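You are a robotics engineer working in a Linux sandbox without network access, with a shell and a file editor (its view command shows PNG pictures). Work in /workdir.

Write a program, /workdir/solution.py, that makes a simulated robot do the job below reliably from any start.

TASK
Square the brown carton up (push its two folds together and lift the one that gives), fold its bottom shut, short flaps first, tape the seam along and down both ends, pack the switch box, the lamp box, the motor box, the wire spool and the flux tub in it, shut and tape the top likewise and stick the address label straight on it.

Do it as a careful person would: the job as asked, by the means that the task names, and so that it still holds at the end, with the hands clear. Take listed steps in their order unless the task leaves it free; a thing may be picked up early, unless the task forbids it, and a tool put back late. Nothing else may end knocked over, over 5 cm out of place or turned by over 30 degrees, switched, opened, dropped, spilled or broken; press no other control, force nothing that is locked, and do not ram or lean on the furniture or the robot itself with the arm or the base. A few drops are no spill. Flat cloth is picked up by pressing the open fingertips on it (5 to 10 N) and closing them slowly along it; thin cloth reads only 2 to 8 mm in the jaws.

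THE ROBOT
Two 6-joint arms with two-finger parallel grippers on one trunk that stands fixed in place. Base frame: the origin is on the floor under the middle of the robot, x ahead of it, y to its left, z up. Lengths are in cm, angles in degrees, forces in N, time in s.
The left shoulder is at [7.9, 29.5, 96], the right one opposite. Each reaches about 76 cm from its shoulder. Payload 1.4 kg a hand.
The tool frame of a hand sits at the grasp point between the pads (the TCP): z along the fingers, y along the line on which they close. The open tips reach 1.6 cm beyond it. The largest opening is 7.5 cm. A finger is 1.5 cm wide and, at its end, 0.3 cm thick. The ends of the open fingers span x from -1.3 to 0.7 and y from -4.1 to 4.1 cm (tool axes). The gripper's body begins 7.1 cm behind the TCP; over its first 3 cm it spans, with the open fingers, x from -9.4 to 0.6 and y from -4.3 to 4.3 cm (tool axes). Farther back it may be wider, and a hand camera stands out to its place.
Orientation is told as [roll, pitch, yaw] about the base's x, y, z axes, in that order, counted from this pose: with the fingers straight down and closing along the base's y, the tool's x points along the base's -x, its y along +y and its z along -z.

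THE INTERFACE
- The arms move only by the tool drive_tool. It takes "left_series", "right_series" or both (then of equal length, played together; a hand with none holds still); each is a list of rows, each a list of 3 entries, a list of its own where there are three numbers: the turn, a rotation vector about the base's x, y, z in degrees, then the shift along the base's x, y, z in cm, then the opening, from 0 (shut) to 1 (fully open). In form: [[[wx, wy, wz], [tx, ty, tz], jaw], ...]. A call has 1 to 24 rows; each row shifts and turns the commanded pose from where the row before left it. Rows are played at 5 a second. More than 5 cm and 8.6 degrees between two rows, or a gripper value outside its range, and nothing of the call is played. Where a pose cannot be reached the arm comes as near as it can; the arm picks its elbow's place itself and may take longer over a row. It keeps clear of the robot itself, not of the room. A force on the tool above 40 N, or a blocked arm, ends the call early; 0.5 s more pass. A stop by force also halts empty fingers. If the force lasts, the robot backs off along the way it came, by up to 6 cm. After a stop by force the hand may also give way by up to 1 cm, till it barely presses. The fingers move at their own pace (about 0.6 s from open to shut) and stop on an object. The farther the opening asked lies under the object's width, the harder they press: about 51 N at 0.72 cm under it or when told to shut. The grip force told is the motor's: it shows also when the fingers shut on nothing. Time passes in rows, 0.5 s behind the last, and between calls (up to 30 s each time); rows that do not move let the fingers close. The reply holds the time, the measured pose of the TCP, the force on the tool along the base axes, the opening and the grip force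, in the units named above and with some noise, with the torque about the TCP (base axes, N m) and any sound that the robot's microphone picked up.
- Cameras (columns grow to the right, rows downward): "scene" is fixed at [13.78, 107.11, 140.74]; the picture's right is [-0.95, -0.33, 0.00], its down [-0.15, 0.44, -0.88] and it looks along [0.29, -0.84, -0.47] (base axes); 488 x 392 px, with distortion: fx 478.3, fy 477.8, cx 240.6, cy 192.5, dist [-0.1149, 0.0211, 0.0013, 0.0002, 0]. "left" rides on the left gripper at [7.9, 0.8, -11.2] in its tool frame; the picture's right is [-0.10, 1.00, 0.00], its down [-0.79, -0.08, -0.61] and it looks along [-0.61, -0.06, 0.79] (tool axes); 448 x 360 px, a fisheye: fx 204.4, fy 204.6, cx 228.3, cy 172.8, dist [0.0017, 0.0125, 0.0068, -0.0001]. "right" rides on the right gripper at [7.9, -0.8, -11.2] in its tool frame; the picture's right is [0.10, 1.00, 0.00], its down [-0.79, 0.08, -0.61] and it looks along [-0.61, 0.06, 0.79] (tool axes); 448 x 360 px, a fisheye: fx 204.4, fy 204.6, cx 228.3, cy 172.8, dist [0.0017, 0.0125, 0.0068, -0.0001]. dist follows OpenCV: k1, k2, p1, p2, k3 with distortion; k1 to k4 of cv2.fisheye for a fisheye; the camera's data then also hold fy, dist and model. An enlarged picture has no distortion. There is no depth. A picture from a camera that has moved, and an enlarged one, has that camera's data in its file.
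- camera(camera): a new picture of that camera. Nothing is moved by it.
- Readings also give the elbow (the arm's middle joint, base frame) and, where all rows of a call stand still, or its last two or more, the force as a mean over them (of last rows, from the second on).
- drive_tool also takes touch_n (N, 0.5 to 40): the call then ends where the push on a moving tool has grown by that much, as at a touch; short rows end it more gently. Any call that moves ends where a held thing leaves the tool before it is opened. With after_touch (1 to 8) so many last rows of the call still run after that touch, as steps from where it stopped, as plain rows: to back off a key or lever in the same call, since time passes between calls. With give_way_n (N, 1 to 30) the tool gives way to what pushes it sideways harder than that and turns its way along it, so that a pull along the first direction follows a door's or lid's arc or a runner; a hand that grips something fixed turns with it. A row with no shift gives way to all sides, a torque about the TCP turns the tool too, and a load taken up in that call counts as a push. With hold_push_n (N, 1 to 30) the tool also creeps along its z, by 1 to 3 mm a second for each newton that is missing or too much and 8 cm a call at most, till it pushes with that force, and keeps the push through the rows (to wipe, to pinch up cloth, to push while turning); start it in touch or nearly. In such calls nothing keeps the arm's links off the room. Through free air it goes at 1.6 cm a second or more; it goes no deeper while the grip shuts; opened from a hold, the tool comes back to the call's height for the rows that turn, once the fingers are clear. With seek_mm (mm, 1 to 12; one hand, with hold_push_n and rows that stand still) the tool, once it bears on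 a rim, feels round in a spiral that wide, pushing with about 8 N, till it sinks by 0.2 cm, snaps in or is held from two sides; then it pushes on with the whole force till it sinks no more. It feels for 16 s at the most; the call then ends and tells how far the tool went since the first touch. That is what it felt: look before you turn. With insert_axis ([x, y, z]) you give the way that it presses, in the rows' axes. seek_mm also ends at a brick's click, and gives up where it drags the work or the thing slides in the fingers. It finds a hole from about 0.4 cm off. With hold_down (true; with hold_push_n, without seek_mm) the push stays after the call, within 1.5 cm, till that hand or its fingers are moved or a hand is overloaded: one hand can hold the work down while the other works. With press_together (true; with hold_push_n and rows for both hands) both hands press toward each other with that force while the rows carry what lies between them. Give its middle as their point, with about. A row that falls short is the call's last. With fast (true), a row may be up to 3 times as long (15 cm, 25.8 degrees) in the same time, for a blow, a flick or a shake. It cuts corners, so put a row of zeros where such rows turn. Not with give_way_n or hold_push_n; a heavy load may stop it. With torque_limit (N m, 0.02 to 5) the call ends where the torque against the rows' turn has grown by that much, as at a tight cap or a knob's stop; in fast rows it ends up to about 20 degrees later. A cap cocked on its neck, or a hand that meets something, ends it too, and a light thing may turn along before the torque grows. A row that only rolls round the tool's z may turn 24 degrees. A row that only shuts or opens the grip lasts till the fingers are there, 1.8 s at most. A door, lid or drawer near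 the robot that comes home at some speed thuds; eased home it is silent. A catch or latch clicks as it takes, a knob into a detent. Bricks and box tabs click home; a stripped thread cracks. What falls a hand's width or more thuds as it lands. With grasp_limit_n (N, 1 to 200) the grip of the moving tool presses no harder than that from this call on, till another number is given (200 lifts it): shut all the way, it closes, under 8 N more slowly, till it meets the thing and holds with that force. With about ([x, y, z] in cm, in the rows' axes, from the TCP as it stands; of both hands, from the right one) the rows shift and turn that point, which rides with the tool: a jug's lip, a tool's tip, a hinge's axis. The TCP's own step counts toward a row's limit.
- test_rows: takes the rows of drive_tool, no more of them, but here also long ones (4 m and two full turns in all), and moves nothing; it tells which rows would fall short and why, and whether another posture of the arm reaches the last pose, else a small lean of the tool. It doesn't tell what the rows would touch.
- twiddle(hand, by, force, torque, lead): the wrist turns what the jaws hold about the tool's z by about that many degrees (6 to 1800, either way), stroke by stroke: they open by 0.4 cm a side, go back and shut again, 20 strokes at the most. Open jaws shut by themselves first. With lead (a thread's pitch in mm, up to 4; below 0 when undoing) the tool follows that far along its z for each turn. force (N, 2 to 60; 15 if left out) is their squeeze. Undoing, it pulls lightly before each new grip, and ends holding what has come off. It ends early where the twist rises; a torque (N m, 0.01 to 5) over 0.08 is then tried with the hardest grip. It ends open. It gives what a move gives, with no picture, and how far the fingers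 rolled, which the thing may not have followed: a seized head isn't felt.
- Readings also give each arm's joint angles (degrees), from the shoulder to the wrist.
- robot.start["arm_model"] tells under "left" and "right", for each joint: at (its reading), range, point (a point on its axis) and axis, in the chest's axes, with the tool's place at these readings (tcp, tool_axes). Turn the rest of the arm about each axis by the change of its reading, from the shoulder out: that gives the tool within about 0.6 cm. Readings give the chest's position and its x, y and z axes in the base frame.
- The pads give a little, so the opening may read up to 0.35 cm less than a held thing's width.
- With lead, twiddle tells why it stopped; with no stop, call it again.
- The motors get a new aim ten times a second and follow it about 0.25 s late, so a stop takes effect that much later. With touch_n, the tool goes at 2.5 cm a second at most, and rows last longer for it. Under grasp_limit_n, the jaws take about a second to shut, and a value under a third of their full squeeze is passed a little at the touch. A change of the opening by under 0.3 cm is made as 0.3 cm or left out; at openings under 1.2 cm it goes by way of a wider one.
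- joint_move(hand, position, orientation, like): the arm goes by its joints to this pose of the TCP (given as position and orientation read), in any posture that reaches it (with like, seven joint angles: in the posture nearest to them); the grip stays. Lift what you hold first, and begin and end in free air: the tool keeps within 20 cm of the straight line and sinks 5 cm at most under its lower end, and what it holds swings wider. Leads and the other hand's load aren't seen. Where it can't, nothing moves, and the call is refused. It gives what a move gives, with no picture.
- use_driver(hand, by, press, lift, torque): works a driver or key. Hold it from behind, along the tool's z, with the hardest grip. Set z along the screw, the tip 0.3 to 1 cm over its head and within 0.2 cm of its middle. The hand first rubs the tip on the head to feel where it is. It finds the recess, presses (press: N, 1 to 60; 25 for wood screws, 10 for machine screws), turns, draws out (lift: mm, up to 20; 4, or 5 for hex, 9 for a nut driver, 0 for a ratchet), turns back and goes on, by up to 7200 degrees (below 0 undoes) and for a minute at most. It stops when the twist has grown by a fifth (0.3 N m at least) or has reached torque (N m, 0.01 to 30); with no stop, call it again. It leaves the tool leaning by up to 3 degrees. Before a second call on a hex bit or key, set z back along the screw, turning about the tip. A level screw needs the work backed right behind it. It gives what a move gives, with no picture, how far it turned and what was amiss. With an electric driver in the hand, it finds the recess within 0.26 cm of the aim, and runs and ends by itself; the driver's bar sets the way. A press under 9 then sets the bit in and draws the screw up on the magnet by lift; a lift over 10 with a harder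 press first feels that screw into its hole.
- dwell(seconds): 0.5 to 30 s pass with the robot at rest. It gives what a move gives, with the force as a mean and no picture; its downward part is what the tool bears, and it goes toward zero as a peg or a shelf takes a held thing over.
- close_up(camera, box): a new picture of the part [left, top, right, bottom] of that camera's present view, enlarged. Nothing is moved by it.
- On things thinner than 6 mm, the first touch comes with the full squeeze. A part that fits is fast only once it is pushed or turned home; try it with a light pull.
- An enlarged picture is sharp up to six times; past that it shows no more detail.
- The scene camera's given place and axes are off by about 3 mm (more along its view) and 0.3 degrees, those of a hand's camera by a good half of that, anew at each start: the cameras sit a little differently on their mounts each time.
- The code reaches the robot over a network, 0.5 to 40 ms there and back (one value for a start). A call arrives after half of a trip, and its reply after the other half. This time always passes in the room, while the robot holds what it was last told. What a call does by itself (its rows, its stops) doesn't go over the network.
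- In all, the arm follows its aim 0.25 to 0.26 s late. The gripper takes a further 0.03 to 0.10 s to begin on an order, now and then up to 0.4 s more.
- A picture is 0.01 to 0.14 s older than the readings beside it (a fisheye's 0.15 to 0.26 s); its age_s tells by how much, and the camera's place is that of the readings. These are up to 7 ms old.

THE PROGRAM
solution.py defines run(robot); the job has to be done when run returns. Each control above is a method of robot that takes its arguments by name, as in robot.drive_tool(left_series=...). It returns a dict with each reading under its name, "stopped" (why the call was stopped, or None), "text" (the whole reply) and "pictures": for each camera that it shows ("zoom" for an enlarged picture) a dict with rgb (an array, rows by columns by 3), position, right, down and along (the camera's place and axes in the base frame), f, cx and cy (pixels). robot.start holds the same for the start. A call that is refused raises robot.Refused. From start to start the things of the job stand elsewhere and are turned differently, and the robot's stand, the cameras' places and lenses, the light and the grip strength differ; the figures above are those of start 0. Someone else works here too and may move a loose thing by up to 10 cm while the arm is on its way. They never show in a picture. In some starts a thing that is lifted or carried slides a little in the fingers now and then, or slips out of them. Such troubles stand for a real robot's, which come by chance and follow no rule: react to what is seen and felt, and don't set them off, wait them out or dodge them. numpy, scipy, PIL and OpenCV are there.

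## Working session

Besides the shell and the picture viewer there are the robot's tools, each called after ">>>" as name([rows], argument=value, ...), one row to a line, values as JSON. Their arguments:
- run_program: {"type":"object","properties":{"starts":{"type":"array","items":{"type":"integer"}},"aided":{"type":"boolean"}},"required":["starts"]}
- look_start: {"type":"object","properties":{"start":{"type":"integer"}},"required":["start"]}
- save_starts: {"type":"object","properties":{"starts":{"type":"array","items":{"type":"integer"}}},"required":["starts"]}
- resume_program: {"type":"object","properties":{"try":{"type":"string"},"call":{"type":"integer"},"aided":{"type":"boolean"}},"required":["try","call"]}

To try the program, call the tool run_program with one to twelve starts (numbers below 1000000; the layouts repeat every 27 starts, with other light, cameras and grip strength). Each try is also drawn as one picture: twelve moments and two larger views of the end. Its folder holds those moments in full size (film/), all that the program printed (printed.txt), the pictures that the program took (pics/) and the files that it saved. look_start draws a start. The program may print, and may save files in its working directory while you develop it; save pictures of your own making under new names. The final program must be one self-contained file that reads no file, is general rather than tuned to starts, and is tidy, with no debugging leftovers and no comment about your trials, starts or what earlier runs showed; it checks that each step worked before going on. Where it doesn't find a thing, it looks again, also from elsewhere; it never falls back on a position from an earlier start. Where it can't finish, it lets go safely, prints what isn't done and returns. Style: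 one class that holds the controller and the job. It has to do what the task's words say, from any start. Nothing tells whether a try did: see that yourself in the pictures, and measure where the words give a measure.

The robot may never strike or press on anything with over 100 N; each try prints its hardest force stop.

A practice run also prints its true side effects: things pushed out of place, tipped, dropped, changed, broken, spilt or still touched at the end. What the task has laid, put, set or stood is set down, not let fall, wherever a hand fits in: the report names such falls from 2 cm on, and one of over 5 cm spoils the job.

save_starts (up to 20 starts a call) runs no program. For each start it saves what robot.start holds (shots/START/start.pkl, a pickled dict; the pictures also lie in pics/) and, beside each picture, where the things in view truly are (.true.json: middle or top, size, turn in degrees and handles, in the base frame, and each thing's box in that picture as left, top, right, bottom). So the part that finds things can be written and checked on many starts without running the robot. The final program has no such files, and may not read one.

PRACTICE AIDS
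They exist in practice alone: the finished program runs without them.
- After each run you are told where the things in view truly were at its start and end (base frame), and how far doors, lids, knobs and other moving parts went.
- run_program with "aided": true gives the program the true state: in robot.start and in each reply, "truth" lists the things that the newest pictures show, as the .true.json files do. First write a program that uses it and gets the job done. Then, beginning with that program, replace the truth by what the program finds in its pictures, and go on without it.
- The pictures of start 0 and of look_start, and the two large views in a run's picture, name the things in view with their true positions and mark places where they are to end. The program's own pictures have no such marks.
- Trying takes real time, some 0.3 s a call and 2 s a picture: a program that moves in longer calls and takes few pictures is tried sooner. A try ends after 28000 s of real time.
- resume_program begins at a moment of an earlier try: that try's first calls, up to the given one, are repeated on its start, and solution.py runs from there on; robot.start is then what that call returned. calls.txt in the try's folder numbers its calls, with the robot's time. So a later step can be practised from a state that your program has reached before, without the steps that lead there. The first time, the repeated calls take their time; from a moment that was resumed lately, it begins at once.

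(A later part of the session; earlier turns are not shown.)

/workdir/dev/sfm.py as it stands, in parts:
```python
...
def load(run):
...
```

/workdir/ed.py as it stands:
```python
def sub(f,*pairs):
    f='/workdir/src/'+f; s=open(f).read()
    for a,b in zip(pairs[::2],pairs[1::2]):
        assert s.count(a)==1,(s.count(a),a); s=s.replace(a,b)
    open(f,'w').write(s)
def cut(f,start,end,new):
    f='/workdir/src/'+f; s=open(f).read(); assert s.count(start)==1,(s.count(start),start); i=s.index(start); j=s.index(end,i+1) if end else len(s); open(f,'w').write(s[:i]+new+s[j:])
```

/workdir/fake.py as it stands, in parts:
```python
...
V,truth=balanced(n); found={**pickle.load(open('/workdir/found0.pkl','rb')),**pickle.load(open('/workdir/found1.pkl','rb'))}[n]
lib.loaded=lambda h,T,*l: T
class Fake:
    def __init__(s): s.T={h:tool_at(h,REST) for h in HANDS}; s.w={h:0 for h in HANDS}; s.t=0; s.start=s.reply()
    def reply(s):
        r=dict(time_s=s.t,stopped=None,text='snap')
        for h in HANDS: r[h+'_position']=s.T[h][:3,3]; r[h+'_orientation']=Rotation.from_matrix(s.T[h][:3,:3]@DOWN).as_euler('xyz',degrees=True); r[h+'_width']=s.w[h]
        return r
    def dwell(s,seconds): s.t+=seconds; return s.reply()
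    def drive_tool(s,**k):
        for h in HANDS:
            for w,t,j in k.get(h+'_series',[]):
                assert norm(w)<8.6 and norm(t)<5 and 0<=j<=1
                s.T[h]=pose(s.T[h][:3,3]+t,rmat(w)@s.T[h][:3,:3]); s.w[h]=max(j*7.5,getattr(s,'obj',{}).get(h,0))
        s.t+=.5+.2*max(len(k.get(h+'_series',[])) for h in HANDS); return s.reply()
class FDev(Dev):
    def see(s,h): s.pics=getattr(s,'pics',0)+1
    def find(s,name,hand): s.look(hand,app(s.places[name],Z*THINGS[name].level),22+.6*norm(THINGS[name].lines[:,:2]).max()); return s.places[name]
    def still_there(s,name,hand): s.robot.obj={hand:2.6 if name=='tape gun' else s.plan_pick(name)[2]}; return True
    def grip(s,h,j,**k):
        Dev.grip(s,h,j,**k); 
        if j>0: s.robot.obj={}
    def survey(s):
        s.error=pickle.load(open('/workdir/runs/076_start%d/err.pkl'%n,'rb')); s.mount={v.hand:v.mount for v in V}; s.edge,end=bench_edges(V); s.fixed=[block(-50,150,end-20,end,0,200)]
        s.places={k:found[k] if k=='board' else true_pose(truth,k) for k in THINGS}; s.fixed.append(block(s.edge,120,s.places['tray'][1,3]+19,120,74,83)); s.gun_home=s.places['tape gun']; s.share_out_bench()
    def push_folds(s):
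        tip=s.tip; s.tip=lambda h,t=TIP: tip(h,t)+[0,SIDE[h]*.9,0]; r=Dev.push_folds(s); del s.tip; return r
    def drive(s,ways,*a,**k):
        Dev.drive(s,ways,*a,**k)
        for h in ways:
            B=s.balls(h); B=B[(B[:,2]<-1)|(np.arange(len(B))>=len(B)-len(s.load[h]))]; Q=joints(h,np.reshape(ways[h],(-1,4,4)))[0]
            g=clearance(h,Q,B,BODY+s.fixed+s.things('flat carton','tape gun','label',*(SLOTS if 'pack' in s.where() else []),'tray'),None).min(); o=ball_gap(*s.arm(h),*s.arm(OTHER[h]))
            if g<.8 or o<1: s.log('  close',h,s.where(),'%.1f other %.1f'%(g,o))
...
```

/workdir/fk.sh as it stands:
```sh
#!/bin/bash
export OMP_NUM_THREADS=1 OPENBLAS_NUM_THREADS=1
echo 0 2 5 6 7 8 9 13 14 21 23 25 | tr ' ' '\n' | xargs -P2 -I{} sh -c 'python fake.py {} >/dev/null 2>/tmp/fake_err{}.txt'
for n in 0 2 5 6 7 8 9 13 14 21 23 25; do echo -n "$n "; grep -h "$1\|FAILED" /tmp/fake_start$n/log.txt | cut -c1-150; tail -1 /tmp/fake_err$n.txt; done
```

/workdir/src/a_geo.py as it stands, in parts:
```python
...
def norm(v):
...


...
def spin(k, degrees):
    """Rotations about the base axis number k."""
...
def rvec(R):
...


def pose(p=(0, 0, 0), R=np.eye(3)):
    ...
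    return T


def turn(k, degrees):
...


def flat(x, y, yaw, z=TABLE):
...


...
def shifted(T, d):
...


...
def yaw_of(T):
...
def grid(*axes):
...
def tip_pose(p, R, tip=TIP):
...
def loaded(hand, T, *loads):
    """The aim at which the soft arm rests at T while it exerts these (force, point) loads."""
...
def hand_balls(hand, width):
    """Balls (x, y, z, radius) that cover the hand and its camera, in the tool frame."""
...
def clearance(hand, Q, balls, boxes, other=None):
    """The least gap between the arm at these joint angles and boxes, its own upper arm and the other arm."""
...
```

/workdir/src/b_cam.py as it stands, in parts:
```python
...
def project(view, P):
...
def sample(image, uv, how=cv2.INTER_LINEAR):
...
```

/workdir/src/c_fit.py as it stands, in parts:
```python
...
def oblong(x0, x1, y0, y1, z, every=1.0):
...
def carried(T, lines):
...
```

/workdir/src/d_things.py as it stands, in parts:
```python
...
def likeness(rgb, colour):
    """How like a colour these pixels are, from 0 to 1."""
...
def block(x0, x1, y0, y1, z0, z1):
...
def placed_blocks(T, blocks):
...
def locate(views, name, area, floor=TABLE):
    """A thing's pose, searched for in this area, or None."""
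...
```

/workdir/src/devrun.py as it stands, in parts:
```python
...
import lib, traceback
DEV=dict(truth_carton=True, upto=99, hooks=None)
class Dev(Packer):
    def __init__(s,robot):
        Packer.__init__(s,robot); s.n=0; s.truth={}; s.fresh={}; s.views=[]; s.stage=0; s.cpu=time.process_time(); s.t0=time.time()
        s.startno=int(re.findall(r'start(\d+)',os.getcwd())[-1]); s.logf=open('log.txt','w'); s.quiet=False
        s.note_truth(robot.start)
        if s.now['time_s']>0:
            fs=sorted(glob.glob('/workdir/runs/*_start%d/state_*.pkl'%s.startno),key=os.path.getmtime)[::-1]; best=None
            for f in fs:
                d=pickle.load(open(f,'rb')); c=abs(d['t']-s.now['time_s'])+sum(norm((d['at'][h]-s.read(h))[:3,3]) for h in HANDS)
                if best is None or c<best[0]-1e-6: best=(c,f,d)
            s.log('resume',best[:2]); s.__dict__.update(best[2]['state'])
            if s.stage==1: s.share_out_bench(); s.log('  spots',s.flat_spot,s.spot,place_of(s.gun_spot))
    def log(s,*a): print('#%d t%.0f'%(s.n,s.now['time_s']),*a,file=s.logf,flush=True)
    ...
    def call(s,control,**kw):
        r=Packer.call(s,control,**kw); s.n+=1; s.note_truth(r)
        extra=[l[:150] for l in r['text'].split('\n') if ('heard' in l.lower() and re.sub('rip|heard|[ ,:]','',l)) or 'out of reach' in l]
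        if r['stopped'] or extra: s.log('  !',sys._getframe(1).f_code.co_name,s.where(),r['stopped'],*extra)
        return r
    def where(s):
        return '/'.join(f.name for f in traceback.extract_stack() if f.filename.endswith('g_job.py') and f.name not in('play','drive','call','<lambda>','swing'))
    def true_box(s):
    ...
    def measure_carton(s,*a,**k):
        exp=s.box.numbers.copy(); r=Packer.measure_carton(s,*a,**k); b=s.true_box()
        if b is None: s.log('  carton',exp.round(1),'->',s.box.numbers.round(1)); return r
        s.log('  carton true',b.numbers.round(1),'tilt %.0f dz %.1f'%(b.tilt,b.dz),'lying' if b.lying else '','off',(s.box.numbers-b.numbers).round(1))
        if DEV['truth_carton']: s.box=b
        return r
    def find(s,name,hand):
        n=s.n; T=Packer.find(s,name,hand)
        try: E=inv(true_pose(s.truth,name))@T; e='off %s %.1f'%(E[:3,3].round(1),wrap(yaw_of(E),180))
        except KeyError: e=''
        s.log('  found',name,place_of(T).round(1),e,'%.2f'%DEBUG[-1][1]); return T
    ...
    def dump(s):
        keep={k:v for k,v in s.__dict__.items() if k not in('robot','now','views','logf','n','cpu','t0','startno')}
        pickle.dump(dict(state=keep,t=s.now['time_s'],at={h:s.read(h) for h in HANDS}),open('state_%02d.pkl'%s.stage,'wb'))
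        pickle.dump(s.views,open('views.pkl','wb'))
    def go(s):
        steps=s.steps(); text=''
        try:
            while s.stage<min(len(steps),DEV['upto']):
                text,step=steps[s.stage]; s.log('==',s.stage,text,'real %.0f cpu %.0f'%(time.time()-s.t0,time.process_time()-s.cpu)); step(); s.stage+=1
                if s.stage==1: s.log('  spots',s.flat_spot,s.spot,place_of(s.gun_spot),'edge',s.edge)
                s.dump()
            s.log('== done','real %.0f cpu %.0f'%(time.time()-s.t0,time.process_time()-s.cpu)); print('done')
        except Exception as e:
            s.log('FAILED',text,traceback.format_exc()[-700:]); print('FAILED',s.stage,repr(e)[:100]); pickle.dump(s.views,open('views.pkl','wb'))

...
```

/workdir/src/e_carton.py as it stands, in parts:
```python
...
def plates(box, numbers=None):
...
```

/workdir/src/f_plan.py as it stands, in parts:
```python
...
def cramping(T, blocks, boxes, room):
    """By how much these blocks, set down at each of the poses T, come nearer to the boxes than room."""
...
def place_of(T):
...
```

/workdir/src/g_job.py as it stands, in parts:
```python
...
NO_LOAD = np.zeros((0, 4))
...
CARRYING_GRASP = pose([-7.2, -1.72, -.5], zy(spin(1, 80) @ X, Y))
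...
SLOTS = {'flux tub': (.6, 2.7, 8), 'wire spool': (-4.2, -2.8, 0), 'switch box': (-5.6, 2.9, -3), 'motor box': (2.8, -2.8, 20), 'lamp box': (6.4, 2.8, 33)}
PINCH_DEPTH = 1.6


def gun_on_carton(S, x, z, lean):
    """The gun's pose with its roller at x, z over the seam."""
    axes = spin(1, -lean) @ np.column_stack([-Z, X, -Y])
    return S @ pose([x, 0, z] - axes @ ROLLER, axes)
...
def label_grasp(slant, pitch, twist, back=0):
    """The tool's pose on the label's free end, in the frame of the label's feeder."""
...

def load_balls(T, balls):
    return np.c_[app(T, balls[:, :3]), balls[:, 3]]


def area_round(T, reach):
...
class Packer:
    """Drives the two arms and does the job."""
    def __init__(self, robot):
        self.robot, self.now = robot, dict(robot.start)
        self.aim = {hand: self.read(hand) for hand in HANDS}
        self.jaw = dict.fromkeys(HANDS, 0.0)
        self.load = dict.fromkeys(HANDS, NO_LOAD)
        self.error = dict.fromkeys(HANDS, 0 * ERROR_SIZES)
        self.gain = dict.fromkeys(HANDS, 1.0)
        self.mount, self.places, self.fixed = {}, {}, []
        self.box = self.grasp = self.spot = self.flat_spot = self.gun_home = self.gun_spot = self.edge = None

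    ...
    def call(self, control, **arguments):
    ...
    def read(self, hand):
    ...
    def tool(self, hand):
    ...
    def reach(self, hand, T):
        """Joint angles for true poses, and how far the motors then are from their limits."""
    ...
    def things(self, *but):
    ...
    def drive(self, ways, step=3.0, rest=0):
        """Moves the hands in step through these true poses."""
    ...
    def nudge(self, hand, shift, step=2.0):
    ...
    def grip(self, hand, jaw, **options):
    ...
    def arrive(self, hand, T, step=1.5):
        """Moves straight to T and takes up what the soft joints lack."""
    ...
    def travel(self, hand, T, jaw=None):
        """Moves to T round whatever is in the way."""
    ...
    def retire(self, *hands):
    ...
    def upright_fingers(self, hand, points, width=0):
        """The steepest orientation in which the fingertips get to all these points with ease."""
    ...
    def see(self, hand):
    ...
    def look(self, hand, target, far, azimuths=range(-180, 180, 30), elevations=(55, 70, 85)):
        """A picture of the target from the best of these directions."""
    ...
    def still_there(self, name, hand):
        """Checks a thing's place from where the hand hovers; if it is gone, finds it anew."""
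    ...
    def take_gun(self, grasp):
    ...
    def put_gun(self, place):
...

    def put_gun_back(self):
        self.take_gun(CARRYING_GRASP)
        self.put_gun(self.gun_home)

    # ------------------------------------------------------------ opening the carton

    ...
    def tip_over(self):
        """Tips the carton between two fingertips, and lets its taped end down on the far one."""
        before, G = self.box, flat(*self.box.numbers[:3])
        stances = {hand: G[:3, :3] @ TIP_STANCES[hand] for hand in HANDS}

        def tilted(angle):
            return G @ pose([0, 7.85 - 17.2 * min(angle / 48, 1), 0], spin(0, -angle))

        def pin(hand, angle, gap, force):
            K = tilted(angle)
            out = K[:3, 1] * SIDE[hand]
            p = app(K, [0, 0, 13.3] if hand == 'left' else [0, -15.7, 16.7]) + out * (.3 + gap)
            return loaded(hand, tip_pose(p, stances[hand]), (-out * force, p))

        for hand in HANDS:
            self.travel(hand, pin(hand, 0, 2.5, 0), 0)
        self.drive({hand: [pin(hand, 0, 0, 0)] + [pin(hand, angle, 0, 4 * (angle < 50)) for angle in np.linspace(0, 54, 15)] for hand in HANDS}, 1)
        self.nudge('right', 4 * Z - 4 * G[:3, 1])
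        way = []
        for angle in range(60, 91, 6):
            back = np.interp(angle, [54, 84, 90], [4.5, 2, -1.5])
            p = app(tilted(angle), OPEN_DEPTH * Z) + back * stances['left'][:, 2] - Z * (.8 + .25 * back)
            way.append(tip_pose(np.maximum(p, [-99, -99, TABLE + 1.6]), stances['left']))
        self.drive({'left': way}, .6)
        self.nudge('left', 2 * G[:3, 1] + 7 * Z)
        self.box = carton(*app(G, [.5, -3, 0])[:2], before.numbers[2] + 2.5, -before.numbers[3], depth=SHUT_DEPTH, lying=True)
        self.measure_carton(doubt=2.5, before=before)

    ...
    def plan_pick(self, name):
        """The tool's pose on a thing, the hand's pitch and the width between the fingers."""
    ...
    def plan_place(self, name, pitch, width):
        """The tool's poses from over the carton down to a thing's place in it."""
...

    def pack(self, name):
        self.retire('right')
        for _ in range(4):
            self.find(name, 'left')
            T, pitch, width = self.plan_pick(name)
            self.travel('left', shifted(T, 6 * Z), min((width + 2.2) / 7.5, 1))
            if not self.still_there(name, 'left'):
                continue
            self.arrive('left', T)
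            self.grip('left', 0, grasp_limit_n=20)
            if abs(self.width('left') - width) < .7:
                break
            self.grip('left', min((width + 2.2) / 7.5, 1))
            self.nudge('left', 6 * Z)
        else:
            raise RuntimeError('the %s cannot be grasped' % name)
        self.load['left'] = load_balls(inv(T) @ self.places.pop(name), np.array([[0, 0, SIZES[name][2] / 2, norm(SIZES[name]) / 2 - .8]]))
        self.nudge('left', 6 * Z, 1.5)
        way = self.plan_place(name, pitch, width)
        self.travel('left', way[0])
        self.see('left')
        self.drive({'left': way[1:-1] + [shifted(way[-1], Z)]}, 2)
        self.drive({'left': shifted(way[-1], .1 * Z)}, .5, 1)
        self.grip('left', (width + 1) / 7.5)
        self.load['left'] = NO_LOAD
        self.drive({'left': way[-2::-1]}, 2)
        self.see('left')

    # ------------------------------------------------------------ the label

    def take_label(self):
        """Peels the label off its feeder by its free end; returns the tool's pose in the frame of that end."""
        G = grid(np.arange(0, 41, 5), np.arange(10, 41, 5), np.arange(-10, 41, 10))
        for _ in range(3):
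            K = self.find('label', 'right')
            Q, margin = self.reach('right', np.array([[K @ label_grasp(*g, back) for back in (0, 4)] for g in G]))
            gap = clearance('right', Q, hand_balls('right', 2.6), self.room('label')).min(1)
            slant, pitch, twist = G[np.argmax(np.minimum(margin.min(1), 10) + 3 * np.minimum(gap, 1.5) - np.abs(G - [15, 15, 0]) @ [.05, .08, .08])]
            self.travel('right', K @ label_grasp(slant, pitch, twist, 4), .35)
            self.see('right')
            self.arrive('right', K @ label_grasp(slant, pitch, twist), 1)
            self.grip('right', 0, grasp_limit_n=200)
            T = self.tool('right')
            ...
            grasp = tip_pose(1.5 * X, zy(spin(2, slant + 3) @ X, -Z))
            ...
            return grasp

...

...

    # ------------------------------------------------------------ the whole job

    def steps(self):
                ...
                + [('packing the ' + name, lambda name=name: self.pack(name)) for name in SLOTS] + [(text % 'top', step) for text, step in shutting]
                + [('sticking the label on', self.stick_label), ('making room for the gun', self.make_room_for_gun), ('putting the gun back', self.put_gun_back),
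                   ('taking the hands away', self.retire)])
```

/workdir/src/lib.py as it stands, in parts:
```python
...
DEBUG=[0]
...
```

```bash
cd /workdir; export OMP_NUM_THREADS=1 OPENBLAS_NUM_THREADS=1; python - <<'E'
from ed import *
sub('g_job.py','app(G, [.5, -3, 0])','app(G, [0, -3.2, 0])')
cut('g_job.py','    def pack(self, name):','    # ------------------------------------------------------------ the label','''    def pick(self, name):
        """Lifts a thing; returns the hand's pitch and the width between the fingers."""
        for _ in range(4):
            T, pitch, width = self.plan_pick(name)
            self.travel('left', shifted(T, 6 * Z), min((width + 2.2) / 7.5, 1))
            if not self.still_there(name, 'left'):
                continue
            self.arrive('left', T)
            self.grip('left', 0, grasp_limit_n=20)
            if abs(self.width('left') - width) < .7:
                self.held = name
                self.load['left'] = load_balls(inv(T) @ self.places.pop(name), np.array([[0, 0, SIZES[name][2] / 2, norm(SIZES[name]) / 2 - .8]]))
                self.nudge('left', 6 * Z, 1.5)
                return pitch, width
            self.grip('left', min((width + 2.2) / 7.5, 1))
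            self.nudge('left', 6 * Z)
            self.find(name, 'left')
        raise RuntimeError('the %s cannot be grasped' % name)

    def put_in(self, name, pitch, width):
        way = self.plan_place(name, pitch, width)
        self.travel('left', way[0])
        self.drive({'left': way[1:-1] + [shifted(way[-1], Z)]}, 2)
        if self.width('left') < width - 1:
            raise RuntimeError('the %s is lost' % name)
        self.drive({'left': shifted(way[-1], .1 * Z)}, .5, 1)
        self.grip('left', (width + 1) / 7.5)
        self.held, self.load['left'] = None, NO_LOAD
        self.drive({'left': way[-2::-1]}, 2)

    def in_carton(self, name):
        """Whether a thing shows on the carton's floor, from where the hand is or else from over the middle."""
        S, views = rim(self.box), [self.see('left')]
        for azimuths in (None, range(-180, 180, 30), yaw_of(S) + np.array([-15, 0, 15, 165, 180, 195])):
            if azimuths is not None:
                views.append(self.look('left', app(S, -9 * Z), 32, azimuths, (72, 80, 88)))
            T = locate(views[-1:], name, area_round(S, 12), TABLE + .8)
            if T is not None and (np.abs(app(inv(S), T[:3, 3])[:2]) < [10, 7]).all():
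                return True
        return False

    def pack(self, name):
        self.retire('right')
        if name not in self.places:
            if self.in_carton(name):
                return
            self.places[name] = self.lost_at
        self.find(name, 'left')
        self.put_in(name, *self.pick(name))
        if not self.in_carton(name):
            print('The %s was set down in the carton, but is hidden there.' % name)

''')
sub('g_job.py','''        self.box = self.grasp =''','''        self.held = self.lost_at = self.label_grasp = None
        self.box = self.grasp =''',
'''def load_balls(T, balls):''','''def fit_label(views, T, doubt):
    """The shift and the turns (yaw, droop, roll) from T with which the label lies in the views, and how well it fits."""
    def model(g):
        return carried(T @ pose(g[..., :3], spin(2, g[..., 3]) @ spin(1, g[..., 4]) @ spin(0, g[..., 5])), LABEL_LINES)

    best, score = fit(views, model, np.zeros(6), doubt, blurs=(.5, .35, .2, .1, .05, 0, 0), tries=800)
    shown = [likeness(sample(view.rgb, project(view, model(best)[:, :3] * .85 + .15 * model(best)[:, :3].mean(0))), 'white').mean() for view in views]
    if DEBUG: DEBUG.append(('label', best.round(1), score, shown))
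    return best, score * (max(shown) > .15)


def load_balls(T, balls):''',
'''PINCH_DEPTH = 1.6
''','''PINCH_DEPTH = 1.6

# The label's frame lies at its free end, x along it. It goes on the near flap, beside the seam.
LABEL_LINES = oblong(0, 9, -2.8, 2.8, 0, .4)
LABEL_Y = -4.3
''')
cut('g_job.py','    def take_label(self):','    # ------------------------------------------------------------ the whole job','''    def peel_label(self):
        """Peels the label off its feeder by its free end; returns the tool's pose in the label's frame."""
        G, K = grid(np.arange(0, 41, 5), np.arange(10, 41, 5), np.arange(-10, 41, 10)), self.find('label', 'right')
        Q, margin = self.reach('right', np.array([[K @ label_grasp(*g, back) for back in (0, 4)] for g in G]))
        gap = clearance('right', Q, hand_balls('right', 2.6), self.room('label')).min(1)
        slant, pitch, twist = G[np.argmax(np.minimum(margin.min(1), 10) + 3 * np.minimum(gap, 1.5) - np.abs(G - [15, 15, 0]) @ [.05, .08, .08])]
        self.travel('right', K @ label_grasp(slant, pitch, twist, 4), .35)
        self.arrive('right', K @ label_grasp(slant, pitch, twist), 1)
        self.grip('right', 0, grasp_limit_n=200)
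        T = self.tool('right')
        self.drive({'right': [shifted(T, K[:3, :3] @ shift) for shift in ([-.3, 0, 1], [-1, 0, 2.5], [-2, 0, 4.5], [-4, 0, 7.5])]}, .7)
        grasp = tip_pose(1.5 * X, zy(spin(2, slant + 3) @ X, -Z))
        self.load['right'] = load_balls(inv(grasp), np.array([(x, 0, -.1 * x, 2.8) for x in (3, 6.5)]))
        return grasp

    def over_carton(self, x, z, tilt):
        return rim(self.box) @ pose([x, LABEL_Y, z], spin(1, tilt)) @ self.label_grasp

    def take_label(self):
        """Brings the label over the carton, where the other hand's camera sees how it sits in the fingers."""
        for _ in range(3):
            self.retire('left')
            if self.label_grasp is None:
                self.label_grasp = self.peel_label()
            self.travel('right', self.over_carton(-3.5, 8, 30))
            T, yaw = self.tool('right') @ inv(self.label_grasp) @ turn(1, 8), self.box.numbers[2]
            views = [self.look('left', app(T, 4.5 * X), 20, yaw + np.array(azimuths), (35, 45, 55, 65)) for azimuths in ((20, 35, 50), (80, 95, 110))]
            (x, y, _, yaw, _, _), score = fit_label(views, T, [.4, .5, .3, 6, 5, 3])
            if score > .5:
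                self.label_grasp = inv(pose([x, y, 0], spin(2, yaw))) @ self.label_grasp
                return self.retire('left')
            self.label_grasp, self.load['right'] = None, NO_LOAD
        raise RuntimeError('the label does not come off')

    def stick_label(self):
        """Sets the label's far end on the carton, lays the rest down, slides the fingers off and presses it on."""
        self.take_label()
        self.arrive('right', self.over_carton(-2.8, 7.5, 30), 1)
        self.drive({'right': [self.over_carton(*k) for k in ((-2.8, 6, 30), (-3.2, 5, 30), (-3.8, 3.5, 28), (-4.2, 2, 25), (-4.3, 1.1, 22))]}, .6, 1)
        self.grip('right', .12)
        self.drive({'right': self.over_carton(-7.3, 1.1, 22)}, .5)
        self.label_grasp, self.load['right'] = None, NO_LOAD
        self.nudge('right', 4 * Z)

    def press_label(self):
        points = app(rim(self.box), [[x, LABEL_Y, .3] for x in (3.6, 1.2, -1.2, -3.6)])
        axes = self.upright_fingers('right', points)
        self.travel('right', tip_pose(points[0] + 3 * Z, axes), .3)
        for p in points:
            T = tip_pose(p, axes)
            self.drive({'right': [shifted(T, Z), loaded('right', T, (-8 * Z, p))]}, 1, 2)
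            self.drive({'right': shifted(T, 1.5 * Z)}, 1)
        self.nudge('right', 3 * Z)
        views = self.measure_carton()
        best, score = fit_label(views, rim(self.box) @ pose([-4.5, LABEL_Y, .1]), [1, .7, .1, 5, 0, 0])
        if score < .4:
            raise RuntimeError('the label is not to be seen on the carton')
        print('The label sits %.0f degrees off straight.' % abs(best[3]))

    # ------------------------------------------------------------ tidying up

    def shove(self, far):
        """Pushes the carton this far by its near wall, with both fingertips."""
        S = rim(self.box)

        def pushing(s, z, pitch):
            return S @ tip_pose([0, s - 8.2, z], zy(spin(0, -pitch) @ Y, -X))

        G = grid(np.arange(-7, -2, 1), np.arange(10, 51, 5))
        Q, margin = self.reach('right', np.array([[pushing(s, *g) for s in (0, -2.5, far)] for g in G]))
        balls = hand_balls('right', 7.5)
        gap = np.minimum(clearance('right', Q[:, 0], balls[balls[:, 2] < -1], plates(self.box)), clearance('right', Q, balls, self.room('carton')).min(1))
        z, pitch = G[np.argmax(np.minimum(margin.min(1), 10) / 3 + 3 * np.minimum(gap, 1.5))]
        self.travel('right', pushing(-2.5, z, pitch), 1)
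        self.drive({'right': [pushing(far + .8, z, pitch), pushing(far - 3, z, pitch)]}, 1)
        self.box.numbers[:2] += far * S[:2, 1]
        self.measure_carton(doubt=1.5)

    def put_gun_back(self):
        """Pushes the carton off the gun's first place, if it stands on it, and lays the gun there."""
        home, ways = placed_blocks(self.gun_home, THINGS['tape gun'].blocks + [block(-11, -1, -6.5, 3, 0, 6)]), np.arange(0, 18.)
        for room in (2.5, 1.2, .8):
            G = flat(*self.box.numbers[:3])
            lack = cramping(shifted(G, ways[:, None] * G[:3, 1]), [block(-10.85, 10.85, -7.85, 7.85, 0, 1)], home + self.things(), room)
            far = ways[np.argmin(lack + .02 * ways)]
            if not far:
                break
            self.shove(far)
        self.retire('left')
        self.take_gun(CARRYING_GRASP)
        self.put_gun(self.gun_home)

''')
sub('g_job.py','''    def put_gun_back(self):
        self.take_gun(CARRYING_GRASP)
        self.put_gun(self.gun_home)

''','','''('sticking the label on', self.stick_label), ('making room for the gun', self.make_room_for_gun), ('putting the gun back', self.put_gun_back),
                   ('taking the hands away', self.retire)])''','''('sticking the label on', self.stick_label), ('pressing it down', self.press_label), ('putting the gun back', self.put_gun_back),
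                   ('taking the hands away', self.retire)])

    def free_hand(self, hand):
        """After a mishap: sets down what the hand carries, or notes where it was lost, and takes the hand away."""
        self.aim[hand], T, empty = self.read(hand), self.tool(hand), self.width(hand) < 1.5
        if hand == 'right' and self.grasp is not None:
            if not empty:
                self.nudge(hand, 2 * Z)
                return self.put_gun(self.gun_spot)
            self.places['tape gun'], self.grasp = flat(*place_of(T @ inv(self.grasp))), None
        elif hand == 'right' and self.label_grasp is not None:
            return self.nudge(hand, 3 * Z)
        elif hand == 'left' and self.held:
            name, self.held, self.lost_at = self.held, None, flat(*place_of(T), TABLE + .2)
            if not empty:
                self.nudge(hand, 2 * Z)
                return self.put_in(name, np.degrees(np.arcsin(norm(T[:2, 2]))), self.width(hand))
        self.load[hand] = NO_LOAD
        self.grip(hand, max(self.jaw[hand], .35))
        self.drive({hand: shifted(T @ pose(-3 * Z), 2 * Z)}, 1.5)

    def let_go(self):
        for action in (self.free_hand, self.retire):
            for hand in HANDS:
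                try:
                    action(hand)
                except (RuntimeError, self.robot.Refused) as trouble:
                    print('While letting go: %s.' % trouble)

    def attempt(self, text, step):
        for again in range(4):
            try:
                if again and self.box and 'flat carton' not in self.places:
                    self.measure_carton((L, R, N, F) if self.box.numbers[4:].min() < 80 else (), 2)
                step()
                return True
            except (RuntimeError, self.robot.Refused) as trouble:
                print('Trouble in %s: %s.' % (text, trouble))
                self.let_go()
        return False

    def work(self):
        steps = self.steps()
        while steps and self.attempt(*steps[0]):
            steps.pop(0)
        print('Not done: %s.' % ', '.join(text for text, _ in steps) if steps else 'The carton is packed, taped and labelled.')


def run(robot):
    Packer(robot).work()''')
sub('devrun.py',"DEV=dict(truth_carton=True,","DEV=dict(truth_carton=False,",
"""        exp=s.box.numbers.copy(); r=Packer.measure_carton(s,*a,**k); b=s.true_box()
        if b is None: s.log('  carton',exp.round(1),'->',s.box.numbers.round(1)); return r
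        s.log('  carton true',b.numbers.round(1),'tilt %.0f dz %.1f'%(b.tilt,b.dz),'lying' if b.lying else '','off',(s.box.numbers-b.numbers).round(1))
""","""        exp=s.box.numbers.copy(); r=Packer.measure_carton(s,*a,**k); b=s.true_box(); e='sc %.2f ev %.0f/%.0f'%DEBUG[-1][1:4]; s.flushed=len(DEBUG)
        if b is None: s.log('  carton',exp.round(1),'->',s.box.numbers.round(1),e); return r
        s.log('  carton',b.numbers.round().astype(int),'tilt %.0f dz %.1f'%(b.tilt,b.dz) if b.tilt>2.5 or abs(b.dz)>.4 else '','off',(s.box.numbers-b.numbers)[:4].round(1),(s.box.numbers-b.numbers)[4:].round().astype(int),e)
""","""        r=Packer.call(s,control,**kw); s.n+=1;""","""        s.flush(); r=Packer.call(s,control,**kw); s.n+=1;""",
"""    def where(s):""","""    def flush(s):
        for d in DEBUG[getattr(s,'flushed',1):]:
            if d[0] in('tape','label','carton'): s.log('  dbg',*[np.round(x,2) if not isinstance(x,str) else x for x in d])
        s.flushed=len(DEBUG)
    def check_gun(s):
        g0=s.grasp; Packer.check_gun(s); D=s.grasp@inv(g0); g=s.fresh.get('blue tape gun'); G=s.tool('right')@inv(s.grasp)
        s.log('  seat',s.where().split('/')[-2],'kept' if g0 is s.grasp else 'turn %.1f'%rvec(inv(g0)@s.grasp)[1],s.grasp[:3,3].round(1),'true axis',(G[:3,:3].T@(g['centre']-G[:3,3])).round(1) if g else '')
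    def in_carton(s,name):
        n=s.n; r=Packer.in_carton(s,name); t=s.truth.get(name)
        s.log('  in carton',name,r,s.n-n,'%.2f'%DEBUG[-1][1],np.round(DEBUG[-1][2],2),(app(inv(rim(s.box)),t['centre']).round(1),t['tilt']) if t else ''); return r
    def let_go(s):
        s.log('TROUBLE',traceback.format_exc()[-420:].replace('\\n',' | ')); Packer.let_go(s)
    def where(s):""",
"""'real %.0f cpu %.0f'%(time.time()-s.t0,time.process_time()-s.cpu)); step(); s.stage+=1
""","""'real %.0f cpu %.0f'%(time.time()-s.t0,time.process_time()-s.cpu))
                if not s.attempt(text,step): raise RuntimeError('gave up')
                s.stage+=1; s.flush()
""","'cpu','t0','startno')}","'cpu','t0','startno','flushed')}",
"""            s.log('resume',best[:2]); s.__dict__.update(best[2]['state'])""","""            s.log('resume',best[:2]); s.__dict__.update(best[2]['state'])
            if s.stage>2: s.places.pop('flat carton',0)""")
E
python - <<'E'
s=open('/workdir/fake.py').read()
s=s.replace("    def dwell(s,","    Refused=KeyError\n    def dwell(s,")
s=s.replace("    def find(s,name,hand)","""    def check_gun(s): pass
    def in_carton(s,name):
        S=rim(s.box)
        if name=='lamp box':
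            for az in (range(-180, 180, 30), yaw_of(S) + np.array([-15, 0, 15, 165, 180, 195])): s.look('left', app(S, -9 * Z), 32, az, (72, 80, 88))
        return True
    def measure_carton(s,*a,**k): Packer.measure_carton(s,*a,**k)
    def find(s,name,hand)""")
s=s.replace("class Fake:","""lib.fit_carton=lambda v,b,*a:(b,.8); lib.search_carton=lambda v,b,w:[b]; lib.evidence=lambda v,b:50; lib.tape_shown=lambda v,b:np.ones(3); lib.fit_label=lambda *a:(np.zeros(6),1)
class Fake:""")
s=s.replace("    def flush","    def flush").replace("class FDev(Dev):","class FDev(Dev):\n    def flush(s): pass")
open('/workdir/fake.py','w').write(s)
E
time ./fk.sh "TROUBLE\|close\|beyond\|failed\|slow"
```

```text
0 #361 t732   travel failed left [42.82 -0.95 97.37] [ 28.  47.  47.  93.  62. 144.] margin -26 gaps [5.5  2.25]
#361 t732 TROUBLE est] + 2 * np.minimum(gap, 3.5))]]) |     ~~~~~~~~~~~^^^^^^^^^^^^^^^^^^^^^^^^^^^^^^^^^^^^^^^^^^^^^^^^^^^^^^^^^^^^^^^^^ |   File "/wo
#372 t762   travel failed left [44.41 -0.68 96.63] [ 25.  67.  14. 112.  60. 119.] margin -25 gaps [5.5  2.25]
#372 t762 TROUBLE est] + 2 * np.minimum(gap, 3.5))]]) |     ~~~~~~~~~~~^^^^^^^^^^^^^^^^^^^^^^^^^^^^^^^^^^^^^^^^^^^^^^^^^^^^^^^^^^^^^^^^^ |   File "/wo
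#383 t792   travel failed left [44.41 -0.68 96.63] [ 25.  67.  14. 112.  60. 119.] margin -25 gaps [5.5  2.25]
#383 t792 TROUBLE est] + 2 * np.minimum(gap, 3.5))]]) |     ~~~~~~~~~~~^^^^^^^^^^^^^^^^^^^^^^^^^^^^^^^^^^^^^^^^^^^^^^^^^^^^^^^^^^^^^^^^^ |   File "/wo
#394 t822   travel failed left [44.41 -0.68 96.63] [ 25.  67.  14. 112.  60. 119.] margin -25 gaps [5.5  2.25]
#394 t822 TROUBLE est] + 2 * np.minimum(gap, 3.5))]]) |     ~~~~~~~~~~~^^^^^^^^^^^^^^^^^^^^^^^^^^^^^^^^^^^^^^^^^^^^^^^^^^^^^^^^^^^^^^^^^ |   File "/wo
#399 t831 FAILED sticking the label on Traceback (most recent call last):
2 #363 t739   travel failed left [43.64  2.28 96.43] [ 22.  56.  35. 103.  61. 116.] margin -13 gaps [5.5  2.44]
#363 t739 TROUBLE est] + 2 * np.minimum(gap, 3.5))]]) |     ~~~~~~~~~~~^^^^^^^^^^^^^^^^^^^^^^^^^^^^^^^^^^^^^^^^^^^^^^^^^^^^^^^^^^^^^^^^^ |   File "/wo
#374 t769   travel failed left [43.64  2.28 96.43] [ 22.  56.  35. 103.  61. 116.] margin -13 gaps [5.5  2.29]
#374 t769 TROUBLE est] + 2 * np.minimum(gap, 3.5))]]) |     ~~~~~~~~~~~^^^^^^^^^^^^^^^^^^^^^^^^^^^^^^^^^^^^^^^^^^^^^^^^^^^^^^^^^^^^^^^^^ |   File "/wo
#385 t800   travel failed left [43.64  2.28 96.43] [ 22.  56.  35. 103.  61. 116.] margin -13 gaps [5.5  2.29]
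#385 t800 TROUBLE est] + 2 * np.minimum(gap, 3.5))]]) |     ~~~~~~~~~~~^^^^^^^^^^^^^^^^^^^^^^^^^^^^^^^^^^^^^^^^^^^^^^^^^^^^^^^^^^^^^^^^^ |   File "/wo
#396 t831   travel failed left [43.64  2.28 96.43] [ 22.  56.  35. 103.  61. 116.] margin -13 gaps [5.5  2.29]
#396 t831 TROUBLE est] + 2 * np.minimum(gap, 3.5))]]) |     ~~~~~~~~~~~^^^^^^^^^^^^^^^^^^^^^^^^^^^^^^^^^^^^^^^^^^^^^^^^^^^^^^^^^^^^^^^^^ |   File "/wo
#401 t840 FAILED sticking the label on Traceback (most recent call last):
5 #372 t739   travel failed left [43.57  2.37 96.58] [ 22.  55.  36. 103.  61. 116.] margin -14 gaps [5.5  2.56]
#372 t739 TROUBLE est] + 2 * np.minimum(gap, 3.5))]]) |     ~~~~~~~~~~~^^^^^^^^^^^^^^^^^^^^^^^^^^^^^^^^^^^^^^^^^^^^^^^^^^^^^^^^^^^^^^^^^ |   File "/wo
#383 t769   travel failed left [43.57  2.37 96.58] [ 22.  55.  36. 103.  61. 116.] margin -14 gaps [5.5  2.27]
#383 t769 TROUBLE est] + 2 * np.minimum(gap, 3.5))]]) |     ~~~~~~~~~~~^^^^^^^^^^^^^^^^^^^^^^^^^^^^^^^^^^^^^^^^^^^^^^^^^^^^^^^^^^^^^^^^^ |   File "/wo
#394 t799   travel failed left [43.57  2.37 96.58] [ 22.  55.  36. 103.  61. 116.] margin -14 gaps [5.5  2.27]
#394 t799 TROUBLE est] + 2 * np.minimum(gap, 3.5))]]) |     ~~~~~~~~~~~^^^^^^^^^^^^^^^^^^^^^^^^^^^^^^^^^^^^^^^^^^^^^^^^^^^^^^^^^^^^^^^^^ |   File "/wo
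#405 t829   travel failed left [43.57  2.37 96.58] [ 22.  55.  36. 103.  61. 116.] margin -14 gaps [5.5  2.27]
#405 t829 TROUBLE est] + 2 * np.minimum(gap, 3.5))]]) |     ~~~~~~~~~~~^^^^^^^^^^^^^^^^^^^^^^^^^^^^^^^^^^^^^^^^^^^^^^^^^^^^^^^^^^^^^^^^^ |   File "/wo
#410 t838 FAILED sticking the label on Traceback (most recent call last):
6 #361 t716   travel failed left [43.53  2.26 96.69] [ 22.  55.  36. 103.  61. 116.] margin -20 gaps [5.5  2.52]
#361 t716 TROUBLE est] + 2 * np.minimum(gap, 3.5))]]) |     ~~~~~~~~~~~^^^^^^^^^^^^^^^^^^^^^^^^^^^^^^^^^^^^^^^^^^^^^^^^^^^^^^^^^^^^^^^^^ |   File "/wo
#372 t746   travel failed left [43.53  2.26 96.69] [ 22.  55.  36. 103.  61. 116.] margin -20 gaps [5.5  2.22]
#372 t746 TROUBLE est] + 2 * np.minimum(gap, 3.5))]]) |     ~~~~~~~~~~~^^^^^^^^^^^^^^^^^^^^^^^^^^^^^^^^^^^^^^^^^^^^^^^^^^^^^^^^^^^^^^^^^ |   File "/wo
#383 t776   travel failed left [43.53  2.26 96.69] [ 22.  55.  36. 103.  61. 116.] margin -20 gaps [5.5  2.22]
#383 t776 TROUBLE est] + 2 * np.minimum(gap, 3.5))]]) |     ~~~~~~~~~~~^^^^^^^^^^^^^^^^^^^^^^^^^^^^^^^^^^^^^^^^^^^^^^^^^^^^^^^^^^^^^^^^^ |   File "/wo
#394 t806   travel failed left [43.53  2.26 96.69] [ 22.  55.  36. 103.  61. 116.] margin -20 gaps [5.5  2.22]
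#394 t806 TROUBLE est] + 2 * np.minimum(gap, 3.5))]]) |     ~~~~~~~~~~~^^^^^^^^^^^^^^^^^^^^^^^^^^^^^^^^^^^^^^^^^^^^^^^^^^^^^^^^^^^^^^^^^ |   File "/wo
#399 t815 FAILED sticking the label on Traceback (most recent call last):
7 #373 t747   travel failed left [42.68 -0.82 96.49] [ 26.  56.  34. 102.  60. 120.] margin -16 gaps [5.5  2.42]
#373 t747 TROUBLE est] + 2 * np.minimum(gap, 3.5))]]) |     ~~~~~~~~~~~^^^^^^^^^^^^^^^^^^^^^^^^^^^^^^^^^^^^^^^^^^^^^^^^^^^^^^^^^^^^^^^^^ |   File "/wo
#384 t776   travel failed left [42.68 -0.82 96.49] [ 26.  56.  34. 102.  60. 120.] margin -16 gaps [5.5  2.27]
#384 t776 TROUBLE est] + 2 * np.minimum(gap, 3.5))]]) |     ~~~~~~~~~~~^^^^^^^^^^^^^^^^^^^^^^^^^^^^^^^^^^^^^^^^^^^^^^^^^^^^^^^^^^^^^^^^^ |   File "/wo
#395 t804   travel failed left [42.68 -0.82 96.49] [ 26.  56.  34. 102.  60. 120.] margin -16 gaps [5.5  2.27]
#395 t804 TROUBLE est] + 2 * np.minimum(gap, 3.5))]]) |     ~~~~~~~~~~~^^^^^^^^^^^^^^^^^^^^^^^^^^^^^^^^^^^^^^^^^^^^^^^^^^^^^^^^^^^^^^^^^ |   File "/wo
#406 t833   travel failed left [42.68 -0.82 96.49] [ 26.  56.  34. 102.  60. 120.] margin -16 gaps [5.5  2.27]
#406 t833 TROUBLE est] + 2 * np.minimum(gap, 3.5))]]) |     ~~~~~~~~~~~^^^^^^^^^^^^^^^^^^^^^^^^^^^^^^^^^^^^^^^^^^^^^^^^^^^^^^^^^^^^^^^^^ |   File "/wo
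#411 t842 FAILED sticking the label on Traceback (most recent call last):
8 #319 t644   close right attempt/tape/run_tape/roll 0.5 other 20.5
#364 t729   travel failed left [41.62  2.15 96.6 ] [ 23.  48.  50.  96.  61. 117.] margin -6 gaps [5.5  2.44]
#364 t729 TROUBLE est] + 2 * np.minimum(gap, 3.5))]]) |     ~~~~~~~~~~~^^^^^^^^^^^^^^^^^^^^^^^^^^^^^^^^^^^^^^^^^^^^^^^^^^^^^^^^^^^^^^^^^ |   File "/wo
#374 t755   travel failed left [41.62  2.15 96.6 ] [ 23.  48.  50.  96.  61. 117.] margin -6 gaps [5.5  1.89]
#374 t755 TROUBLE est] + 2 * np.minimum(gap, 3.5))]]) |     ~~~~~~~~~~~^^^^^^^^^^^^^^^^^^^^^^^^^^^^^^^^^^^^^^^^^^^^^^^^^^^^^^^^^^^^^^^^^ |   File "/wo
#384 t780   travel failed left [41.62  2.15 96.6 ] [ 23.  48.  50.  96.  61. 117.] margin -6 gaps [5.5  1.89]
#384 t780 TROUBLE est] + 2 * np.minimum(gap, 3.5))]]) |     ~~~~~~~~~~~^^^^^^^^^^^^^^^^^^^^^^^^^^^^^^^^^^^^^^^^^^^^^^^^^^^^^^^^^^^^^^^^^ |   File "/wo
#394 t805   travel failed left [41.62  2.15 96.6 ] [ 23.  48.  50.  96.  61. 117.] margin -6 gaps [5.5  1.89]
#394 t805 TROUBLE est] + 2 * np.minimum(gap, 3.5))]]) |     ~~~~~~~~~~~^^^^^^^^^^^^^^^^^^^^^^^^^^^^^^^^^^^^^^^^^^^^^^^^^^^^^^^^^^^^^^^^^ |   File "/wo
#399 t815 FAILED sticking the label on Traceback (most recent call last):
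9 #358 t729   travel failed left [44.29  2.47 96.7 ] [ 21.  60.  27. 112.  57. 135.] margin -30 gaps [5.5  1.27]
#358 t729 TROUBLE est] + 2 * np.minimum(gap, 3.5))]]) |     ~~~~~~~~~~~^^^^^^^^^^^^^^^^^^^^^^^^^^^^^^^^^^^^^^^^^^^^^^^^^^^^^^^^^^^^^^^^^ |   File "/wo
#368 t757   travel failed left [40.34 -1.68 99.18] [  41.   41.   46.   94.   75. -143.] margin -25 gaps [ 5.5  -0.09]
#368 t757 TROUBLE est] + 2 * np.minimum(gap, 3.5))]]) |     ~~~~~~~~~~~^^^^^^^^^^^^^^^^^^^^^^^^^^^^^^^^^^^^^^^^^^^^^^^^^^^^^^^^^^^^^^^^^ |   File "/wo
#378 t786   travel failed left [40.34 -1.68 99.18] [  41.   41.   46.   94.   75. -143.] margin -25 gaps [ 5.5  -0.09]
#378 t786 TROUBLE est] + 2 * np.minimum(gap, 3.5))]]) |     ~~~~~~~~~~~^^^^^^^^^^^^^^^^^^^^^^^^^^^^^^^^^^^^^^^^^^^^^^^^^^^^^^^^^^^^^^^^^ |   File "/wo
#388 t815   travel failed left [40.34 -1.68 99.18] [  41.   41.   46.   94.   75. -143.] margin -25 gaps [ 5.5  -0.09]
#388 t815 TROUBLE est] + 2 * np.minimum(gap, 3.5))]]) |     ~~~~~~~~~~~^^^^^^^^^^^^^^^^^^^^^^^^^^^^^^^^^^^^^^^^^^^^^^^^^^^^^^^^^^^^^^^^^ |   File "/wo
#393 t824 FAILED sticking the label on Traceback (most recent call last):
13 #52 t114   beyond reach left attempt/stand_up/raise_carton -2 [ 34.  53.  14.  92.  97. -13.]
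#361 t727   travel failed left [44.32  2.35 96.75] [ 22.  61.  26. 112.  57. 135.] margin -22 gaps [5.5  1.74]
#361 t727 TROUBLE est] + 2 * np.minimum(gap, 3.5))]]) |     ~~~~~~~~~~~^^^^^^^^^^^^^^^^^^^^^^^^^^^^^^^^^^^^^^^^^^^^^^^^^^^^^^^^^^^^^^^^^ |   File "/wo
#371 t756   travel failed left [44.32  2.35 96.75] [ 22.  61.  26. 112.  57. 135.] margin -22 gaps [5.5  1.39]
#371 t756 TROUBLE est] + 2 * np.minimum(gap, 3.5))]]) |     ~~~~~~~~~~~^^^^^^^^^^^^^^^^^^^^^^^^^^^^^^^^^^^^^^^^^^^^^^^^^^^^^^^^^^^^^^^^^ |   File "/wo
#381 t785   travel failed left [44.32  2.35 96.75] [ 22.  61.  26. 112.  57. 135.] margin -22 gaps [5.5  1.39]
#381 t785 TROUBLE est] + 2 * np.minimum(gap, 3.5))]]) |     ~~~~~~~~~~~^^^^^^^^^^^^^^^^^^^^^^^^^^^^^^^^^^^^^^^^^^^^^^^^^^^^^^^^^^^^^^^^^ |   File "/wo
#391 t813   travel failed left [44.32  2.35 96.75] [ 22.  61.  26. 112.  57. 135.] margin -22 gaps [5.5  1.39]
#391 t813 TROUBLE est] + 2 * np.minimum(gap, 3.5))]]) |     ~~~~~~~~~~~^^^^^^^^^^^^^^^^^^^^^^^^^^^^^^^^^^^^^^^^^^^^^^^^^^^^^^^^^^^^^^^^^ |   File "/wo
#396 t823 FAILED sticking the label on Traceback (most recent call last):
14 #366 t764   travel failed left [42.52  2.36 96.58] [ 23.  50.  45.  99.  61. 116.] margin -9 gaps [5.5  2.53]
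#366 t764 TROUBLE est] + 2 * np.minimum(gap, 3.5))]]) |     ~~~~~~~~~~~^^^^^^^^^^^^^^^^^^^^^^^^^^^^^^^^^^^^^^^^^^^^^^^^^^^^^^^^^^^^^^^^^ |   File "/wo
#376 t790   travel failed left [42.52  2.36 96.58] [ 23.  50.  45.  99.  61. 116.] margin -9 gaps [5.5  1.77]
#376 t790 TROUBLE est] + 2 * np.minimum(gap, 3.5))]]) |     ~~~~~~~~~~~^^^^^^^^^^^^^^^^^^^^^^^^^^^^^^^^^^^^^^^^^^^^^^^^^^^^^^^^^^^^^^^^^ |   File "/wo
#386 t815   travel failed left [42.52  2.36 96.58] [ 23.  50.  45.  99.  61. 116.] margin -9 gaps [5.5  1.77]
#386 t815 TROUBLE est] + 2 * np.minimum(gap, 3.5))]]) |     ~~~~~~~~~~~^^^^^^^^^^^^^^^^^^^^^^^^^^^^^^^^^^^^^^^^^^^^^^^^^^^^^^^^^^^^^^^^^ |   File "/wo
#396 t841   travel failed left [42.52  2.36 96.58] [ 23.  50.  45.  99.  61. 116.] margin -9 gaps [5.5  1.77]
#396 t841 TROUBLE est] + 2 * np.minimum(gap, 3.5))]]) |     ~~~~~~~~~~~^^^^^^^^^^^^^^^^^^^^^^^^^^^^^^^^^^^^^^^^^^^^^^^^^^^^^^^^^^^^^^^^^ |   File "/wo
#401 t850 FAILED sticking the label on Traceback (most recent call last):
21 #365 t740   travel failed left [43.67  2.19 96.46] [ 22.  56.  35. 103.  61. 116.] margin -14 gaps [5.5  2.41]
#365 t740 TROUBLE est] + 2 * np.minimum(gap, 3.5))]]) |     ~~~~~~~~~~~^^^^^^^^^^^^^^^^^^^^^^^^^^^^^^^^^^^^^^^^^^^^^^^^^^^^^^^^^^^^^^^^^ |   File "/wo
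#376 t771   travel failed left [43.67  2.19 96.46] [ 22.  56.  35. 103.  61. 116.] margin -14 gaps [5.5 1.9]
#376 t771 TROUBLE est] + 2 * np.minimum(gap, 3.5))]]) |     ~~~~~~~~~~~^^^^^^^^^^^^^^^^^^^^^^^^^^^^^^^^^^^^^^^^^^^^^^^^^^^^^^^^^^^^^^^^^ |   File "/wo
#387 t801   travel failed left [43.67  2.19 96.46] [ 22.  56.  35. 103.  61. 116.] margin -14 gaps [5.5 1.9]
#387 t801 TROUBLE est] + 2 * np.minimum(gap, 3.5))]]) |     ~~~~~~~~~~~^^^^^^^^^^^^^^^^^^^^^^^^^^^^^^^^^^^^^^^^^^^^^^^^^^^^^^^^^^^^^^^^^ |   File "/wo
#398 t831   travel failed left [43.67  2.19 96.46] [ 22.  56.  35. 103.  61. 116.] margin -14 gaps [5.5 1.9]
#398 t831 TROUBLE est] + 2 * np.minimum(gap, 3.5))]]) |     ~~~~~~~~~~~^^^^^^^^^^^^^^^^^^^^^^^^^^^^^^^^^^^^^^^^^^^^^^^^^^^^^^^^^^^^^^^^^ |   File "/wo
#403 t840 FAILED sticking the label on Traceback (most recent call last):
23 #369 t755   travel failed left [43.69  2.19 96.44] [ 22.  56.  35. 103.  61. 116.] margin -15 gaps [5.5 2.4]
#369 t755 TROUBLE est] + 2 * np.minimum(gap, 3.5))]]) |     ~~~~~~~~~~~^^^^^^^^^^^^^^^^^^^^^^^^^^^^^^^^^^^^^^^^^^^^^^^^^^^^^^^^^^^^^^^^^ |   File "/wo
#380 t788   travel failed left [43.69  2.19 96.44] [ 22.  56.  35. 103.  61. 116.] margin -15 gaps [5.5  2.24]
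#380 t788 TROUBLE est] + 2 * np.minimum(gap, 3.5))]]) |     ~~~~~~~~~~~^^^^^^^^^^^^^^^^^^^^^^^^^^^^^^^^^^^^^^^^^^^^^^^^^^^^^^^^^^^^^^^^^ |   File "/wo
#391 t821   travel failed left [43.69  2.19 96.44] [ 22.  56.  35. 103.  61. 116.] margin -15 gaps [5.5  2.24]
#391 t821 TROUBLE est] + 2 * np.minimum(gap, 3.5))]]) |     ~~~~~~~~~~~^^^^^^^^^^^^^^^^^^^^^^^^^^^^^^^^^^^^^^^^^^^^^^^^^^^^^^^^^^^^^^^^^ |   File "/wo
#402 t854   travel failed left [43.69  2.19 96.44] [ 22.  56.  35. 103.  61. 116.] margin -15 gaps [5.5  2.24]
#402 t854 TROUBLE est] + 2 * np.minimum(gap, 3.5))]]) |     ~~~~~~~~~~~^^^^^^^^^^^^^^^^^^^^^^^^^^^^^^^^^^^^^^^^^^^^^^^^^^^^^^^^^^^^^^^^^ |   File "/wo
#407 t863 FAILED sticking the label on Traceback (most recent call last):
25 #364 t725   travel failed left [43.63  2.27 96.47] [ 22.  56.  35. 103.  61. 116.] margin -15 gaps [5.5  2.45]
#364 t725 TROUBLE est] + 2 * np.minimum(gap, 3.5))]]) |     ~~~~~~~~~~~^^^^^^^^^^^^^^^^^^^^^^^^^^^^^^^^^^^^^^^^^^^^^^^^^^^^^^^^^^^^^^^^^ |   File "/wo
#375 t756   travel failed left [43.63  2.27 96.47] [ 22.  56.  35. 103.  61. 116.] margin -15 gaps [5.5  1.86]
#375 t756 TROUBLE est] + 2 * np.minimum(gap, 3.5))]]) |     ~~~~~~~~~~~^^^^^^^^^^^^^^^^^^^^^^^^^^^^^^^^^^^^^^^^^^^^^^^^^^^^^^^^^^^^^^^^^ |   File "/wo
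#386 t786   travel failed left [43.63  2.27 96.47] [ 22.  56.  35. 103.  61. 116.] margin -15 gaps [5.5  1.86]
#386 t786 TROUBLE est] + 2 * np.minimum(gap, 3.5))]]) |     ~~~~~~~~~~~^^^^^^^^^^^^^^^^^^^^^^^^^^^^^^^^^^^^^^^^^^^^^^^^^^^^^^^^^^^^^^^^^ |   File "/wo
#397 t816   travel failed left [43.63  2.27 96.47] [ 22.  56.  35. 103.  61. 116.] margin -15 gaps [5.5  1.86]
#397 t816 TROUBLE est] + 2 * np.minimum(gap, 3.5))]]) |     ~~~~~~~~~~~^^^^^^^^^^^^^^^^^^^^^^^^^^^^^^^^^^^^^^^^^^^^^^^^^^^^^^^^^^^^^^^^^ |   File "/wo
#402 t825 FAILED sticking the label on Traceback (most recent call last):
real	3m42.630s
user	6m49.211s
sys	0m8.527s
```

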